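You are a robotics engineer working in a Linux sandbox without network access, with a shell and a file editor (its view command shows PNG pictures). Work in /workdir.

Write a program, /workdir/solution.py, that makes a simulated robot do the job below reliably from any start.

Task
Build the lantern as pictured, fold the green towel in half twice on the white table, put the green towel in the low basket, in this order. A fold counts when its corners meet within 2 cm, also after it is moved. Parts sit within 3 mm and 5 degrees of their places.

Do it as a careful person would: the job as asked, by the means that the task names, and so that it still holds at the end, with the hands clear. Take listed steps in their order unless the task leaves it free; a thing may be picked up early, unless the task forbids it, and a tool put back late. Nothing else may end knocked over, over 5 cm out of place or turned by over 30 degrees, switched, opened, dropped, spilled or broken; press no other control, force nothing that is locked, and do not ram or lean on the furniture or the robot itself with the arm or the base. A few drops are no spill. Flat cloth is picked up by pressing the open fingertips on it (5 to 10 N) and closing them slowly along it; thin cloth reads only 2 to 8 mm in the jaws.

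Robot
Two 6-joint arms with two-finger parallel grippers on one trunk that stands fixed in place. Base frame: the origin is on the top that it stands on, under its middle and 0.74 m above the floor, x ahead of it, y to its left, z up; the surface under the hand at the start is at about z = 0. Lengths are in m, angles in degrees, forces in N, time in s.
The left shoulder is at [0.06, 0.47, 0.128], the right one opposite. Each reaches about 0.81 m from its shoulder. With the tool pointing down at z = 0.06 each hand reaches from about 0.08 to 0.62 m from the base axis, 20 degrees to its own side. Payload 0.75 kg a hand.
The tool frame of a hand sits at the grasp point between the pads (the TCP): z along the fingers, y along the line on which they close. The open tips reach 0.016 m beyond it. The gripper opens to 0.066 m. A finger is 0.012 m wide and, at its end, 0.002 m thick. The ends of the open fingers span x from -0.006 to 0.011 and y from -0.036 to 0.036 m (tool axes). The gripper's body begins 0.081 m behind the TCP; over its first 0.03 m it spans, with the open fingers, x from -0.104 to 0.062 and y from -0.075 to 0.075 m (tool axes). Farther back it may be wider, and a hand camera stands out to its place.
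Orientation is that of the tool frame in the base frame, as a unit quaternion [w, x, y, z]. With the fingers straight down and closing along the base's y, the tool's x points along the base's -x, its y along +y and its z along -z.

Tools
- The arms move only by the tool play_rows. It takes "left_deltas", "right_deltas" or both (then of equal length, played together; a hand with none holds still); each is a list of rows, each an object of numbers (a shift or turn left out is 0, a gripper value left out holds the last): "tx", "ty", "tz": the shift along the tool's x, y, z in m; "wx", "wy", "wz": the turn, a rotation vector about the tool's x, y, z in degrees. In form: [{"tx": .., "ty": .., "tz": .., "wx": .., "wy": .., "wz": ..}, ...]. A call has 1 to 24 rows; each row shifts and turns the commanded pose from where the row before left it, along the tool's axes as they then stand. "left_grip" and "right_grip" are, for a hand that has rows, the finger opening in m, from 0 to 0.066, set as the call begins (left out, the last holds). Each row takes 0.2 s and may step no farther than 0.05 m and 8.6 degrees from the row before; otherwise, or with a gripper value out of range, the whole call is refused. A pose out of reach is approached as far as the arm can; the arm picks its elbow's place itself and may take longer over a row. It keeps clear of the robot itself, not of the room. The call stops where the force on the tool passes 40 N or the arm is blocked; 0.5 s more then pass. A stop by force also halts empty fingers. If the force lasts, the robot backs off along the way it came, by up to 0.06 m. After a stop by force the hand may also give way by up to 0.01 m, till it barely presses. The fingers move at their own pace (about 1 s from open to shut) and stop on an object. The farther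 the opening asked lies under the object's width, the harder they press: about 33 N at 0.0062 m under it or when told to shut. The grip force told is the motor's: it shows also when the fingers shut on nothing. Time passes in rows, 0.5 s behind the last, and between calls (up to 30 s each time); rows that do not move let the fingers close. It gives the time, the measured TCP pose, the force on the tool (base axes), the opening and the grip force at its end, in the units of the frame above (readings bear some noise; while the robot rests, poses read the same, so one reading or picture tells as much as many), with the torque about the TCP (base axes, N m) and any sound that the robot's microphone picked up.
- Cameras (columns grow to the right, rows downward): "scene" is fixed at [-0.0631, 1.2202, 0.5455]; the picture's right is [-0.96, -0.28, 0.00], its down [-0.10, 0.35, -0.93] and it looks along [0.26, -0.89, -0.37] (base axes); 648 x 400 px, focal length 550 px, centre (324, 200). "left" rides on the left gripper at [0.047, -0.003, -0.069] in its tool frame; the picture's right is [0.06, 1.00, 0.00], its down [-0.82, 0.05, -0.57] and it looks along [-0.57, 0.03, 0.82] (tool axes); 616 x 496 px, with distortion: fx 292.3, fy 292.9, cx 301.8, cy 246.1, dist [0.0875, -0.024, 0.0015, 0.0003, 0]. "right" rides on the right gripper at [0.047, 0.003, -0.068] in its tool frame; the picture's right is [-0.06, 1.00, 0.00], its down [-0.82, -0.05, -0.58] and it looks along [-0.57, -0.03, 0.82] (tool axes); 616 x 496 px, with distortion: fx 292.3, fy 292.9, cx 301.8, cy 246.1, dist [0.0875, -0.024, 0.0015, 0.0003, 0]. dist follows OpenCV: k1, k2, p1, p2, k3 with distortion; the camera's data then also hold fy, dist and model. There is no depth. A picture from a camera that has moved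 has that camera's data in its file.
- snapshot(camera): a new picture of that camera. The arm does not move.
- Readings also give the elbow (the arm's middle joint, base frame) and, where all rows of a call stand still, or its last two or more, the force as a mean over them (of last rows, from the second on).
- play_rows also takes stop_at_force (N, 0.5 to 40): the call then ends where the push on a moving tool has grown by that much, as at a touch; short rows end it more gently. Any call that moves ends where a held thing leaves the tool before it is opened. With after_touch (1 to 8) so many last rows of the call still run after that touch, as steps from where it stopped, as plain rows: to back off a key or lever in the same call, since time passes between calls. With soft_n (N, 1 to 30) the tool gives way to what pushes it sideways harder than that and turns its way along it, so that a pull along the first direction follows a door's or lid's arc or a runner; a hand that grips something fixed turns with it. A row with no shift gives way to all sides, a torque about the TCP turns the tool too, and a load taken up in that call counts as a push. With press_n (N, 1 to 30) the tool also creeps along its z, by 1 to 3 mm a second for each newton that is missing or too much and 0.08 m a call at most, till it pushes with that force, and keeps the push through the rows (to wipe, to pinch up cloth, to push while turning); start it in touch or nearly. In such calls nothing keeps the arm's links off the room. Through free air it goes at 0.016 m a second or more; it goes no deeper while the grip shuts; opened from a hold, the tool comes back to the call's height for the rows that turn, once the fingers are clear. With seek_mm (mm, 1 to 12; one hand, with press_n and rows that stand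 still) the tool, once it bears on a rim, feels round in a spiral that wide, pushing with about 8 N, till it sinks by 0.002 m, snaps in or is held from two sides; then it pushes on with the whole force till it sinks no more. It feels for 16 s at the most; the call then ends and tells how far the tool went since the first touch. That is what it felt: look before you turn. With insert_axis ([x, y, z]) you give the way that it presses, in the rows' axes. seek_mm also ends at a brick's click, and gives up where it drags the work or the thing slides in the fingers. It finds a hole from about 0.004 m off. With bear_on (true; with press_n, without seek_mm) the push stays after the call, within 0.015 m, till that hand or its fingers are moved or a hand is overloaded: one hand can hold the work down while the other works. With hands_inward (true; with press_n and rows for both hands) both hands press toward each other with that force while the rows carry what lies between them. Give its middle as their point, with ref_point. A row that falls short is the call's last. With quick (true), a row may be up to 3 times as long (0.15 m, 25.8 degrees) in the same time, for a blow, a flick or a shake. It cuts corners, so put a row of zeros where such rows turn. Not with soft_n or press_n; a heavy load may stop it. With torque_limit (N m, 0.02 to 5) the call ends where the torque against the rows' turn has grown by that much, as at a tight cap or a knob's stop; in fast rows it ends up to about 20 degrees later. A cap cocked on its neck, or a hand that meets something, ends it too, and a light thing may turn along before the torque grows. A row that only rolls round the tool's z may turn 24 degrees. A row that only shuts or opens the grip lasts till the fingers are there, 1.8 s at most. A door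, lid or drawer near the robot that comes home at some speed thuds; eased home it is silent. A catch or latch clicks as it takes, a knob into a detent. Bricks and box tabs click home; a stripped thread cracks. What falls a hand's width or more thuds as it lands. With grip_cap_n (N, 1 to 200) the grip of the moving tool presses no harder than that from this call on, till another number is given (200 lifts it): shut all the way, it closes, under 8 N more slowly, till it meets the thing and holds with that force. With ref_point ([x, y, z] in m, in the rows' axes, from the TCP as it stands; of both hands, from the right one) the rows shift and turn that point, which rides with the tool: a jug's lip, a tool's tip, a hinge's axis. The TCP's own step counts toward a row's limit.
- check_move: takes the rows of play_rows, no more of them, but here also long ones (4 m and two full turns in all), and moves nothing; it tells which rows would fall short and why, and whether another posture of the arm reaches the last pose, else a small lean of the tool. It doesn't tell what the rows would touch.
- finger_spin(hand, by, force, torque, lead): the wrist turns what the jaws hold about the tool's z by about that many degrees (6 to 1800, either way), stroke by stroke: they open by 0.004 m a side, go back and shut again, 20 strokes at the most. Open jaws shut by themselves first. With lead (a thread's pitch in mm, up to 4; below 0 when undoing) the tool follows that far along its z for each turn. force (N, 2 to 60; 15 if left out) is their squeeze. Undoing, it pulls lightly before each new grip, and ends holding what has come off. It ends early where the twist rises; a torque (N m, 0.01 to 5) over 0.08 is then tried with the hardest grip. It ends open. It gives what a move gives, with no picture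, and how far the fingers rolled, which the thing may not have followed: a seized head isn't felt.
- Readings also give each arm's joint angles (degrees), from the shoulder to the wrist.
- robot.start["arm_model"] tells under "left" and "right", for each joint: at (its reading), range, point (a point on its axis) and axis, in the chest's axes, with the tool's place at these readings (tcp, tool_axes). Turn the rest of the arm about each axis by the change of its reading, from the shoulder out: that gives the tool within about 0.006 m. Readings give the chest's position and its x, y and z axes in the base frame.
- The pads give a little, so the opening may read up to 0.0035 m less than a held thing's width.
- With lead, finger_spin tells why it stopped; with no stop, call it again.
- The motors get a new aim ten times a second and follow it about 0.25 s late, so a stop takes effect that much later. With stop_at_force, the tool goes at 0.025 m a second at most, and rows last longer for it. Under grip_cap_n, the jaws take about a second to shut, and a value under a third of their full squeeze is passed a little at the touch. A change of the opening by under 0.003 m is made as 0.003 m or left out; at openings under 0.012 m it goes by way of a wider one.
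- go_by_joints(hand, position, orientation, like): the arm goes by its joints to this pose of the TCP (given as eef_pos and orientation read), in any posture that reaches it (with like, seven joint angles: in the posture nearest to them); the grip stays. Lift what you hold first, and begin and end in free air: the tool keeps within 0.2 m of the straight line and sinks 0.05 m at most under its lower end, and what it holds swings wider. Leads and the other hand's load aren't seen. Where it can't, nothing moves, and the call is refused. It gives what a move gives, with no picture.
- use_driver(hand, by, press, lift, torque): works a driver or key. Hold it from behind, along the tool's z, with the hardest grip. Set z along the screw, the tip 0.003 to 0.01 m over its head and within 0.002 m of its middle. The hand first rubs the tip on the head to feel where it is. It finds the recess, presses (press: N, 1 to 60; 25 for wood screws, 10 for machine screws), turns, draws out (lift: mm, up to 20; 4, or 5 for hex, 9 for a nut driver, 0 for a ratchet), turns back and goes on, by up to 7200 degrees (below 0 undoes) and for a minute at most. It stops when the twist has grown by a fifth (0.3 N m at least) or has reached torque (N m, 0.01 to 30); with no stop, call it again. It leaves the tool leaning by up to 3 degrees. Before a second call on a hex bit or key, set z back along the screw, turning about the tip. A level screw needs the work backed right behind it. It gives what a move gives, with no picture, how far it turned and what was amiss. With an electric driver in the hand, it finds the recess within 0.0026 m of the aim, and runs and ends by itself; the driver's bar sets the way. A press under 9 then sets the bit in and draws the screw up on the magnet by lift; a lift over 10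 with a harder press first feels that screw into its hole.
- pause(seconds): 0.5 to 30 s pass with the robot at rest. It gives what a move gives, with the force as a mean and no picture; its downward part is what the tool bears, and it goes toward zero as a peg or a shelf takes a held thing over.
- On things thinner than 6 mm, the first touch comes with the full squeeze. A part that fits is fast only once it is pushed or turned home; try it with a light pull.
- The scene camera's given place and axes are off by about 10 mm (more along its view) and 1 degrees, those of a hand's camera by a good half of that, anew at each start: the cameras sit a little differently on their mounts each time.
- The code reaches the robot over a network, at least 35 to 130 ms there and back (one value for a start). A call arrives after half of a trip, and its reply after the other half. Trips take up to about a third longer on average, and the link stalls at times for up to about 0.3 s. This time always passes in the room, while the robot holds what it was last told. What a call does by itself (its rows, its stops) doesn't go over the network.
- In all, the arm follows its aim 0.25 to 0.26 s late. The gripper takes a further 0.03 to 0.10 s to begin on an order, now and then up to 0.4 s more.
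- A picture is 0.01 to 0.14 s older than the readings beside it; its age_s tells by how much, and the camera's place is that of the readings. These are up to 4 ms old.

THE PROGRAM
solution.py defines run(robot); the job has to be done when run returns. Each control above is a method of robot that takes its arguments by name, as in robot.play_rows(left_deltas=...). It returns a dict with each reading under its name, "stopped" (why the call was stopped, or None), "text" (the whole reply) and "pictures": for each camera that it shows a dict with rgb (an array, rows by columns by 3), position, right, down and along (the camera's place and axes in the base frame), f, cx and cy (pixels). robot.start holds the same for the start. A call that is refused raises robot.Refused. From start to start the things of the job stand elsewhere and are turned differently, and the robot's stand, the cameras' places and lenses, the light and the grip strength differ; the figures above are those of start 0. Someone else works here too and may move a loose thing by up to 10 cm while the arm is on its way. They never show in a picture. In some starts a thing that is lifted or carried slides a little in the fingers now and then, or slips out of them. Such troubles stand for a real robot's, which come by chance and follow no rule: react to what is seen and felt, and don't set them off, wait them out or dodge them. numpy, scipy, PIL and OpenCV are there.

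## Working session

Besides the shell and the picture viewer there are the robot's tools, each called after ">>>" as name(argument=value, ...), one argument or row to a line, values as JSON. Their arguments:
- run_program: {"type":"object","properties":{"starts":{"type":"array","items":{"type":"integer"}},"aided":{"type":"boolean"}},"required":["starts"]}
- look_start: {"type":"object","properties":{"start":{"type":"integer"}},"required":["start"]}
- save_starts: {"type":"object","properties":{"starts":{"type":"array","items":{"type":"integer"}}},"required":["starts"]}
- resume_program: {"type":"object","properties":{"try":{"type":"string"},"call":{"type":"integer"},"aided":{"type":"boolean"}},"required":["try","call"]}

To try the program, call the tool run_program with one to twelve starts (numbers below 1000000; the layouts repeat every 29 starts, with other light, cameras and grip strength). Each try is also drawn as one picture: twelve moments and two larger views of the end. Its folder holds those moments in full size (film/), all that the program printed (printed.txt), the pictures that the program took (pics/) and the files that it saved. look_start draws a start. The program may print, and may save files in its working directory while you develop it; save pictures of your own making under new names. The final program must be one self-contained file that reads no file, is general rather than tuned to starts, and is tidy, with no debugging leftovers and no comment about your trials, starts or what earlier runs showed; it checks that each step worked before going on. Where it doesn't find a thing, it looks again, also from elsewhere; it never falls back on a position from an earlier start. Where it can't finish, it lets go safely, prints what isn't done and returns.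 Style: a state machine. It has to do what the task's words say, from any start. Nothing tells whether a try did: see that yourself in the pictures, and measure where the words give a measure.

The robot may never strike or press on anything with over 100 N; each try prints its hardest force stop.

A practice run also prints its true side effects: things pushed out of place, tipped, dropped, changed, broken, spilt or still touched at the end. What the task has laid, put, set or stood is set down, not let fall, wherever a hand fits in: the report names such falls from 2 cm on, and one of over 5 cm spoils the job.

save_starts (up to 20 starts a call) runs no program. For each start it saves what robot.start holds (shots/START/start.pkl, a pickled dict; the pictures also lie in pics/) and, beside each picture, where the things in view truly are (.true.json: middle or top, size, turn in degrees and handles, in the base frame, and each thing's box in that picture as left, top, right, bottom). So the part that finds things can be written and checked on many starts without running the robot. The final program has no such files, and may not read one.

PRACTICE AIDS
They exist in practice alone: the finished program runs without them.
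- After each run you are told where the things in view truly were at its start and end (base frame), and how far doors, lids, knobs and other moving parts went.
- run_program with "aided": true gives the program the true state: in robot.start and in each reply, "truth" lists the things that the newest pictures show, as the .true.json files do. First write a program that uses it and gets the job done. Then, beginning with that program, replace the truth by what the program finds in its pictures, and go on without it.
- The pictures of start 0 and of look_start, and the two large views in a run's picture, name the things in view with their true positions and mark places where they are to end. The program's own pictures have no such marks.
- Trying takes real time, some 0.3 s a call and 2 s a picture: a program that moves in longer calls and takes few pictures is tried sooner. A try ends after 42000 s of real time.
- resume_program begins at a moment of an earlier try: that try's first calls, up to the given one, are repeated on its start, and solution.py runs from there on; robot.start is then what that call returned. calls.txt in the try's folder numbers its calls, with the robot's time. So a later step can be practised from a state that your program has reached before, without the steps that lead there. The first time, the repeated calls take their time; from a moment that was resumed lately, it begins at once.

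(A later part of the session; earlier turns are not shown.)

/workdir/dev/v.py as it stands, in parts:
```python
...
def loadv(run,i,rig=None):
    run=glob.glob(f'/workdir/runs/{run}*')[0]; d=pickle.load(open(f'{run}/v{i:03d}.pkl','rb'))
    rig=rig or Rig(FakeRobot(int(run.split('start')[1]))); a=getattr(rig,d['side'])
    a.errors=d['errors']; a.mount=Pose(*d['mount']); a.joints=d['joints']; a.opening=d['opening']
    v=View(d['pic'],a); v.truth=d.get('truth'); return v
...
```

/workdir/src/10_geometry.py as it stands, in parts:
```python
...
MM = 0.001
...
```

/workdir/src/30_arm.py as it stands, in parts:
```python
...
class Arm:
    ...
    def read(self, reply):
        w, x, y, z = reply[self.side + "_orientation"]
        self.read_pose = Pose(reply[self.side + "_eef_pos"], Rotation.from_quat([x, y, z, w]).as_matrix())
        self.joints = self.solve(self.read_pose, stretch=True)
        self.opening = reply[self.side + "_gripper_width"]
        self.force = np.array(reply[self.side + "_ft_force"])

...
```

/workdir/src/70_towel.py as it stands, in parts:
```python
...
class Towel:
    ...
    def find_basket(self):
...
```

```bash
cd /workdir; cat > dev/t_pk.py <<'E'
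import glob,sys,re,numpy as np
def tr(l): return np.array([[int(x) for x in c.split(',')] for c in l.split('|')[0].split()[1:]])
for f in sorted(glob.glob('/workdir/runs/%s_*/notes.txt'%sys.argv[1])):
    L=open(f).read().split('\n'); st=''; T=None; out=[]; on=False
    def rel(): return '['+' '.join('%d,%d'%tuple((T[i]-T[1])[:2]) for i in (0,2,3))+']'
    for l in L:
        if l.startswith('=='):
            st=l.split()[1]
            if st=='pick_up_towel': on=True
            if on and st in('pick_up_towel','find_basket','check_basket','finish'): out.append('\n    '*(st=='pick_up_towel')+st[:4]+rel())
        if l.startswith('TRUTH'): T=tr(l)
        if on and l.startswith(('shut','left behind','ledge')): out.append(l.replace('left behind','lb'))
        if on and l.startswith('pinch'): out.append('d'+l.split()[3])
    print(f.split('/')[-2][-3:],*out)
E
python3 dev/t_pk.py 227; for f in runs/227_*/notes.txt; do awk '/^pick /{p=$2} /^gripped/&&p=="tealight"{printf "%s ", $2} /^(down|peck)/&&p=="tealight"{printf "(%s) ", $0}' $f | sed 's/  */ /g' | cut -c1-420; echo; done
```

```text
404 
    pick[3,10 2,-10 -3,4] d38.0 shut 8.2 lb 99.48345 100.0 find[-3,9 -6,-7 -11,5] ledge 12.0 ledge 0.0 
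    pick[-3,9 -6,-7 -11,5] d45.0 shut 10.4 lb 0.0 100.0 chec[7,4 -3,9 14,15] ledge 16.0 fini[7,4 -3,9 14,15]
405 
    pick[-6,12 -2,-3 -3,9] d38.0 shut 7.9 lb 99.98552 100.0 find[-5,11 -4,-4 -11,8] ledge 9.0 ledge 0.0 
    pick[-5,11 -4,-4 -11,8] d45.0 shut 8.6 lb 0.0 100.0 chec[5,5 -7,3 4,14] ledge 14.0 fini[5,5 -7,3 4,14]
406 
    pick[2,8 2,-1 1,1] d38.0 shut 7.4 lb 97.002174 100.0 find[-9,12 -5,0 -9,7] ledge 9.0 ledge 0.0 
    pick[-9,12 -5,0 -9,7] d45.0 shut 8.6 lb 0.0 100.0 chec[0,2 -16,3 -14,6] ledge 4.0 fini[0,2 -16,3 -14,6]
407 
    pick[0,9 4,-5 6,6] d38.0 shut 8.6 lb 89.72301 100.0 find[-4,10 -6,-4 -3,12] ledge 19.0 ledge 13.0 ledge 4.0 
    pick[-6,8 -7,-6 -4,6] d45.0 shut 10.1 lb 0.0 100.0 chec[-3,-7 -8,5 2,0] ledge 12.0 fini[-3,-7 -8,5 2,0]
408
410 
    pick[4,9 3,-9 -2,1] d39.8 shut 7.9 lb 97.301094 100.0 find[4,8 2,-10 -2,4] ledge 14.0 ledge 12.0 ledge 0.0 
    pick[2,8 2,-10 -3,2] d45.0 shut 9.8 lb 0.0 100.0 chec[-10,-30 -17,-1 -3,1] ledge 17.0 fini[-10,-30 -17,-1 -3,1]
411 
    pick[-2,7 -3,-11 -10,0] d44.2 shut 7.8 lb 85.59749 100.0 find[1,6 -12,-6 -18,9] ledge 13.0 ledge 0.0 
    pick[1,6 -12,-6 -18,9] d49.2 shut 7.8 find[3,6 -16,-2 -20,10] ledge 11.0 ledge 0.0 
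    pick[3,6 -16,-2 -20,10] d49.2 shut 8.6 lb 0.0 98.333336 chec[-17,-6 -11,9 -9,13] ledge 4.0 fini[-17,-6 -11,9 -9,13]
413 
    pick[-1,9 2,-4 -2,2] d38.0 shut 8.1 lb 100.0 100.0 find[2,7 -2,-3 -9,4] ledge 6.0 ledge 0.0 
    pick[2,7 -2,-3 -9,4] d45.0 shut 8.4 find[3,6 -6,-1 -11,4] ledge 4.0 ledge 0.0 
    pick[3,6 -6,-1 -11,4] d45.0 shut 8.7 lb 0.0 86.666664 chec[166,16 -19,2 -10,11] ledge 8.0 fini[166,16 -19,2 -10,11]
36.5 (peck [-0.8 -1.4 -4.8] [ 0.9 -0.4 1.8]) (down [ 0.1 -0.9 -0.6] [-1.3 0.4 14.1] 36.5) 

36.4 (peck [ 0.5 0.2 -4.2] [1.6 0.5 3.1]) (down [ 0.2 0.1 -0.3] [-2.3 -0.9 14.4] 36.4) 

36.4 (peck [-1. -0.7 -3.9] [0.8 1.1 2.7]) (down [-0.7 -0.6 -0.4] [-0.9 -0.9 8.4] 36.4) 

36.1 (peck [ 1. -0.8 -0.8] [-2.4 1. 15.8]) (peck [-0.3 0.5 -4.8] [1.8 0.5 2.4]) (down [0.2 0.3 2.4] [-6. 0. 28.7] 36.1) (peck [-0.3 -0.9 -4.7] [ 1.2 -0.2 2.3]) (down [ 0.2 -0.9 2.5] [-3.8 2.6 27.1] 36.1) (peck [ 1.7 1.2 -1. ] [-2.8 -0.7 15.7]) (peck [-1. 0.1 -4.6] [1.6 0.1 4.7]) (down [-0.9 0.2 3.9] [-6. 2.9 33.7] 36.1) (peck [ 3. -0.5 -0.9] [-3.2 -0.5 15.8]) (peck [-0.9 1.1 -2.9] [-0.8 0.2 10.7]) (down [-0.3 1.2 6.1


36.1 (peck [-0.9 -0.4 -2.3] [-1. 0. 11.1]) (down [ 0.2 0.5 -0. ] [-3.1 -0.3 16.4] 36.0) 

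36.5 (peck [-0.4 1.5 -4.7] [1.5 0.7 2.9]) (down [ 0.6 1.4 -0.7] [ 1.4 -1. 12.9] 36.2) 

36.4 (peck [-1.4 -1.6 -3.9] [ 1.2 -0.5 2.3]) (down [-0.7 -1.3 0.9] [-3.1 0.3 19. ] 36.4) 
```

```bash
cd /workdir; for s in 413 410; do tail -42 runs/227_start$s/notes.txt | grep -v "^room" | cut -c1-118 | sed 's/| out.*//' ; echo; done
```

```text
# 116
corner [137.3  21.8] 75.1 -20.9 0.94 0.95
pinch right depth 45.0 edge [ 4.2  4.8  0.4 -1.2 -1.1] nod -18 touch 2.9
shut 8.7
TRUTH 133,59,3 131,53,8 125,53,22 121,59,26 | rel 8,6 6,0 -4,6 
carried [ 0.4 -2.2 -2.8] 8.1
# 117
left behind 0.0 86.666664
carried [1.  0.5 0.3] 8.4
TRUTH 169,92,320 157,115,328 153,113,335 148,119,338 | rel 16,-21 4,2 -5,6 
== lay_in_basket call 479 real 896
carried [ 1.2  0.4 -4.1] 6.7
# 118
basket [ 404. -444.    0.] -0.5 [ 0.  62.5 67.2 73.1]
carried [-0.9 -1.3 -3.9] 6.7
# 119
basket [ 401. -432.    0.] -5.0 [34.1 38.7 39.5 43.3]
carried [-0.8  0.5 -0.7] 6.7
# 120
basket [ 404. -450.    0.] -0.5 [56.8 58.3 61.9 67.1]
lean 30.0 42.0 42.0 39.0 30.0 30.0
carried [0.7 0.9 1.3] 6.7
TRUTH 490,-359,10 322,-378,11 308,-373,28 316,-363,38 | rel 182,14 14,-5 8,10 
TRUTH 490,-359,10 324,-375,7 305,-373,10 314,-364,17 | rel 185,14 19,-2 9,9 
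== check_basket call 491 real 962
# 121
# 122
inside 347.0 -5.5
== even_in_basket call 495 real 966
# 123
corner [ 303.1 -371.7] 2.5 -99.5 0.95 0.96
# 124
ledge 8.0
TRUTH 490,-359,10 324,-375,7 305,-373,10 314,-364,17 | rel 185,14 19,-2 9,9 
== finish call 499 real 970
== end None call 502 real 973

# 110
corner [174.7 -55.9] 96.0 -3.0 0.94 0.98
pinch right depth 45.0 edge [15.4  9.4  2.6  0.7  0.9] nod -6 touch 2.2
shut 9.8
TRUTH 160,-28,5 158,-36,11 158,-43,24 152,-30,29 | rel 2,15 0,7 -6,13 
carried [ 2.2 -0.9 -2.1] 8.6
# 111
left behind 0.0 100.0
carried [1.1 2.2 3.2] 8.6
TRUTH 187,29,321 175,33,334 169,34,346 164,45,347 | rel 18,-5 6,-1 -5,11 
== lay_in_basket call 476 real 947
carried [ 0.5 -0.7 -6. ] 8.5
# 112
basket [ 452. -459.    0.] -1.5 [-0.  70.9 71.6 79.7]
carried [-0.1 -2.1 -3.7] 8.5
# 113
basket [ 452. -444.    0.] -6.0 [18.9 20.9 50.8 70.1]
carried [-0.4  3.6 -0.5] 8.5
# 114
basket [ 452. -450.    0.] 4.5 [30.3 34.7 41.8 44. ]
lean 30.0 42.0 42.0 39.0 30.0 27.0
carried [2.1 1.  2.3] 8.4
TRUTH 350,-412,13 357,-404,13 348,-381,47 376,-376,69 | rel 2,-31 9,-23 28,5 
TRUTH 351,-407,7 361,-377,7 344,-378,19 358,-376,54 | rel 7,-29 17,1 14,2 
== check_basket call 488 real 1024
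# 115
# 116
inside 338.5 -1.7
== even_in_basket call 492 real 1028
# 117
corner [ 342.1 -382.7] -2.8 -92.8 0.99 1.00
# 118
ledge 17.0
TRUTH 351,-407,7 361,-377,7 344,-378,19 358,-376,54 | rel 7,-29 17,1 14,2 
== finish call 496 real 1033
== end None call 499 real 1038
```

```bash
cd /workdir; sed -n 176,201p src/60_cloth.py; cat dev/vm.py; grep -n -A40 "^class View" src/20_camera.py | cut -d- -f2- | cut -c1-150; for f in runs/{209,227}_*/notes.txt; do echo -n "${f:5:12} "; awk '/== find_basket/{s=1} /== lay_in/{s=2; printf "%s => ", last} /^basket/{gsub(/ +/," "); sub(/basket /,""); sub(/ 0\.\]/,"]"); last=$0; if(s==2) printf "%s | ",$0}' $f; echo; done
```

```text
def find_basket(views, near, sides_needed, turns=np.arange(-90, 90, 1.5)):
    """The basket near a place, by the dark wire of its rim; None unless so many of its sides show."""
    chart = Chart(near - 0.42, near + 0.42, 0.003)
    wire, seen = np.zeros((2, *chart.shape), np.float32)
    for view in views:
        light, valid = view.from_above(chart, Basket.HEIGHT)
        bright = np.log(light[..., 1] + 0.02)
        valid = cv2.erode(np.uint8(valid & ~(cv2.morphologyEx(np.uint8(is_green(light)), cv2.MORPH_OPEN, disc(3)) > 0)), disc(2))
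        wire += valid * np.clip(cv2.morphologyEx(bright, cv2.MORPH_BLACKHAT, disc(3)), 0, 1.2) * np.clip(1.5 - 5 * light[..., 1], 0, 1)
        seen += valid
    shown = np.float32(seen > 0)
    wire = blurred(wire / np.maximum(seen, 1), 0.6)
    best = (0.0, None, None)
    for turn in turns:
        sides = []
        for angle, long, apart in ((turn, Basket.LENGTH, Basket.WIDTH), (turn + 90, Basket.WIDTH, Basket.LENGTH)):
            half, out = (long / 2 - 0.015) / chart.step, direction(angle + 90) / chart.step
            total, count = (line_mean(image, direction(angle), -half, half) for image in (wire, shown))
            line = total / (count + 0.1)
            sides += [slid(line, out * way * apart / 2) - 0.5 * slid(line, out * way * (apart / 2 + 0.009)) for way in (1, -1)]
        merit = np.mean(sides, axis=0) + np.sort(sides, axis=0)[-sides_needed]
        if merit.max() > best[0]:
            cell = np.unravel_index(merit.argmax(), merit.shape)
            best = (merit.max(), Basket(at_height(chart.place(cell), 0), turn), sorted(side[cell] for side in sides))
    note("basket", best[1] and best[1].middle / MM, best[1] and best[1].turn, np.array(best[2] or [0]) * 100)
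    return best[1] if best[1] and best[2][-sides_needed] > 0.3 else None
import sys; sys.path.insert(0,'/workdir/dev')
from v import *
ims=[]
for a in sys.argv[3:]:
    r,ns=a.split(':'); ims+=[whole(loadv(r,int(n)),r+':'+n,float(sys.argv[2])) for n in ns.split(',')]
tiles(ims,int(sys.argv[1]))
43:class View:
    """A picture of a hand camera, with the readings that tell where it was taken from."""

    def __init__(self, picture, arm):
        self.arm, self.joints, self.opening = arm, arm.joints, arm.opening
        self.focal = np.array([picture["f"], picture["fy"]])
        self.centre = np.array([picture["cx"], picture["cy"]]) - 0.5
        self.lens = np.array(picture["dist"], float)
        self.light = blurred((picture["rgb"].astype(np.float32) / 255) ** 2.2, 0.7)
        self.height, self.width = self.light.shape[:2]
        self.white = np.median(self.light[self.light[..., 1] >= np.percentile(self.light[..., 1], 85)], axis=0)
        self.light /= self.white
        coolness = np.clip(blurred((self.light[..., 2] + 0.03) / (self.light[..., 0] + 0.03), 0.7), 0.6, 1.05) ** 3
        self.channels = np.dstack([self.light, coolness])
        self.place()

    def place(self):
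        """Takes the camera's pose and the fingers' outline from the arm's present calibration."""
        self.tool = self.arm.true_pose(self.joints)
        self.camera = self.tool * self.arm.mount
        far, _, near = FINGER_EDGES
        outline = np.array([far[0] + (far[0] - far[1]) * 0.6, far[1], near[0] + [-1, -4.5, 3], near[1],
                            near[1] + [4, 15, -6], near[1] + [4, 70, -6], [-20, 70, -50]])
        outline = np.vstack([np.linspace(a, b, 8) for a, b in zip(outline, np.roll(outline, -1, 0))])
        fingers = np.zeros((self.height, self.width), np.uint8)
        for side in (1, -1):
            points = self.arm.mount.inward(finger_points(outline, side, self.opening))
            cv2.fillPoly(fingers, [np.int32(self.pixels(points))], 1)
        self.clear = 1 - cv2.dilate(fingers, disc(5)).astype(np.float32)
        self.clear[:3] = self.clear[-3:] = self.clear[:, :3] = self.clear[:, -3:] = 0

    def pixels(self, points):
        """Pixels of points in the camera's frame."""
        depth = np.maximum(points[..., 2], 1e-3)
        x, y = np.clip(points[..., 0] / depth, -4, 4), np.clip(points[..., 1] / depth, -4, 4)
        k1, k2, p1, p2, k3 = self.lens
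        r2 = np.minimum(x * x + y * y, 2.2)
        gain = 1 + r2 * (k1 + r2 * (k2 + r2 * k3))
        bent = [x * gain + 2 * p1 * x * y + p2 * (r2 + 2 * x * x), y * gain + p1 * (r2 + 2 * y * y) + 2 * p2 * x * y]
        return np.stack(bent, -1) * self.focal + self.centre

209_start372 [ 380. -465.] -1.5 [49.1 64.4 70. 89.3] => [ 383. -456.] -1.5 [ 0. 59.4 70.8 82.5] | [ 383. -465.] 0.0 [63.2 63.7 66.2 78.8] | 
209_start373 [ 377. -456.] -2.5 [66.2 78.2 81.1 94. ] => [ 377. -447.] -4.0 [ 7. 56. 63.1 81.4] | [ 377. -456.] -2.5 [26.4 49.4 51.6 87. ] | [ 380. -456.] -2.5 [54.4 58.2 66. 69.3] | 
209_start374 [ 356. -251.] 0.0 [70.2 81.6 82.2 94.8] => [ 353. -242.] 0.0 [-0. 71.1 74. 81.6] | [ 353. -251.] 0.0 [62.2 72.5 73.5 81.4] | 
209_start381 [ 455. -465.] -1.5 [46.7 57.7 70.4 84.6] => [ 452. -456.] -1.5 [ 0. 57.1 63.7 78.7] | [ 452. -447.] -6.0 [29.2 32.3 45.4 64.4] | [ 452. -465.] -3.0 [35.5 45.8 55.1 59. ] | 
209_start384 [ 398. -453.] 1.0 [61.8 63.4 71.4 82.4] => [ 404. -405.] -2.0 [18.8 20.3 50.6 55.5] | [ 404. -453.] 1.0 [56. 56. 60. 82.1] | 
209_start385 
209_start386 
209_start387 [ 371. -254.] 1.0 [71.5 71.7 72.7 87.5] => [ 368. -245.] 1.0 [ 0. 64.3 78.2 86.1] | [ 368. -242.] 1.0 [24.5 27.7 64.3 85. ] | [ 371. -254.] -0.5 [57.4 60.2 64.4 82.4] | 
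209_start388 [ 374. -465.] 0.5 [63.5 67.7 80.8 86. ] => [ 374. -456.] -1.0 [ 0. 48.3 68.8 68.8] | [ 374. -465.] -1.0 [49.5 54.9 66.5 68.4] | 
209_start389 [ 377. -453.] 3.0 [58.1 75.3 88.2 88.7] => [ 377. -441.] 3.0 [-0. 41.1 69.1 77.8] | [ 377. -453.] 3.0 [45.2 46.4 64.7 72.2] | 
209_start390 [ 386. -459.] -0.5 [59.6 62.5 71.6 96. ] => [ 392. -450.] -2.0 [-0. 60.7 61.5 71.4] | [ 392. -456.] -0.5 [61.1 61.7 62.1 75.4] | 
209_start391 [ 401. -465.] 0.5 [58.8 60.3 81.6 93.3] => [ 404. -459.] -1.0 [-0. 54.3 69.4 72.4] | [ 404. -465.] 0.5 [-0. 62.8 66.1 67.8] | [ 404. -447.] 5.0 [18.4 30.8 35.5 43.8] | 
227_start404 [ 374. -459.] 0.0 [68. 78.1 81.8 94.7] => [ 374. -450.] 0.0 [ 0. 47.2 61.9 71.9] | [ 371. -441.] -6.0 [11.9 33.9 39.8 54.1] | [ 374. -459.] 0.0 [44.3 56.4 68.4 71.4] | 
227_start405 [ 374. -462.] 1.5 [74.2 74.5 90.3 94.6] => [ 374. -450.] 1.5 [ 0. 45.9 77.6 80.5] | [ 377. -441.] -4.5 [36.8 38.2 41. 47.4] | [ 374. -459.] 0.0 [53.3 54.3 69.8 76.2] | 
227_start406 [ 377. -453.] 1.0 [75.7 75.8 85.3 92.9] => [ 374. -444.] 1.0 [-0. 51. 63.4 83.8] | [ 374. -432.] -3.5 [31.1 35.5 42.8 51.4] | [ 377. -453.] -0.5 [48.9 66.9 70.6 71.5] | 
227_start407 [ 365. -462.] 2.0 [63.7 81. 82.9 83.6] => [ 362. -453.] 2.0 [ 0. 39.2 66.1 74.5] | [ 365. -459.] 3.5 [28.1 30.8 54.6 76.1] | [ 362. -462.] 2.0 [52.3 54.5 54.8 61.7] | 
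227_start408 
227_start410 [ 455. -468.] -1.5 [56.2 75. 82.7 83.1] => [ 452. -459.] -1.5 [-0. 70.9 71.6 79.7] | [ 452. -444.] -6.0 [18.9 20.9 50.8 70.1] | [ 452. -450.] 4.5 [30.3 34.7 41.8 44. ] | 
227_start411 [ 383. -357.] 1.5 [59.5 70.3 78.1 81.2] => [ 383. -348.] 1.5 [ 0. 66.6 72. 80.6] | [ 383. -354.] 3.0 [38.6 53.3 59.9 69. ] | 
227_start413 [ 401. -453.] 1.0 [58.2 59.9 74.1 78.7] => [ 404. -444.] -0.5 [ 0. 62.5 67.2 73.1] | [ 401. -432.] -5.0 [34.1 38.7 39.5 43.3] | [ 404. -450.] -0.5 [56.8 58.3 61.9 67.1] | 
```

```bash
cd /workdir; cat dev/v.py | head -30; cat > dev/t_bk.py <<'E'
import sys,glob,re; sys.path.insert(0,'/workdir/dev')
from v import *
for f in sorted(glob.glob('/workdir/runs/227_*/notes.txt')+glob.glob('/workdir/runs/209_*/notes.txt')):
    r=f.split('/')[-2]; t=open(f).read()
    if '== lay_in' not in t: continue
    ns=[int(x) for x in re.findall(r'# (\d+)',t.split('== lay_in')[1].split('==')[0])]
    if len(ns)<3: continue
    b=[float(x) for x in re.findall(r'-?\d+\.\d*',[l for l in t.split('== lay_in')[0].split('\n') if l.startswith('basket')][-1])]
    m=np.array(b[:3])*MM; vs=[loadv(r,n) for n in ns]; out=[]
    for s,k in (([0],3),([1],3),([2],3),([1,2],4)):
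        g=find_basket([vs[i] for i in s],m,k,b[3]+np.arange(-30,31,1.5)); out.append('%s %.1f'%(np.round((g.middle-m)[:2]/MM),g.turn-b[3]) if g else 'None')
    print(r,*out,sep=' | ')
E
python3 dev/t_bk.py | grep -v "^basket"
```

```text
import sys; sys.path.insert(0,'/workdir/dev')
from lib import *
def loadv(run,i,rig=None):
    run=glob.glob(f'/workdir/runs/{run}*')[0]; d=pickle.load(open(f'{run}/v{i:03d}.pkl','rb'))
    rig=rig or Rig(FakeRobot(int(run.split('start')[1]))); a=getattr(rig,d['side'])
    a.errors=d['errors']; a.mount=Pose(*d['mount']); a.joints=d['joints']; a.opening=d['opening']
    v=View(d['pic'],a); v.truth=d.get('truth'); return v
def whole(v,label='',k=0.75):
    im=cv2.resize(cv2.rotate(rgb8(v),cv2.ROTATE_180),None,fx=k,fy=k,interpolation=cv2.INTER_AREA); cv2.putText(im,str(label),(4,16),0,0.55,(0,255,255),1); return im
if __name__=='__main__':
    tiles([whole(loadv(sys.argv[1],int(i)),i,float(sys.argv[3])) for i in sys.argv[4:]],int(sys.argv[2]))Traceback (most recent call last):
  File "/workdir/dev/t_bk.py", line 11, in <module>
    g=find_basket([vs[i] for i in s],m,k,b[3]+np.arange(-30,31,1.5)); out.append('%s %.1f'%(np.round((g.middle-m)[:2]/MM),g.turn-b[3]) if g else 'None')
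  File "/workdir/src/60_cloth.py", line 200, in find_basket
    note("basket", best[1] and best[1].middle / MM, best[1] and best[1].turn, np.array(best[2] or [0]) * 100)
    ^^^^
NameError: name 'note' is not defined. Did you mean: 'None'?
```

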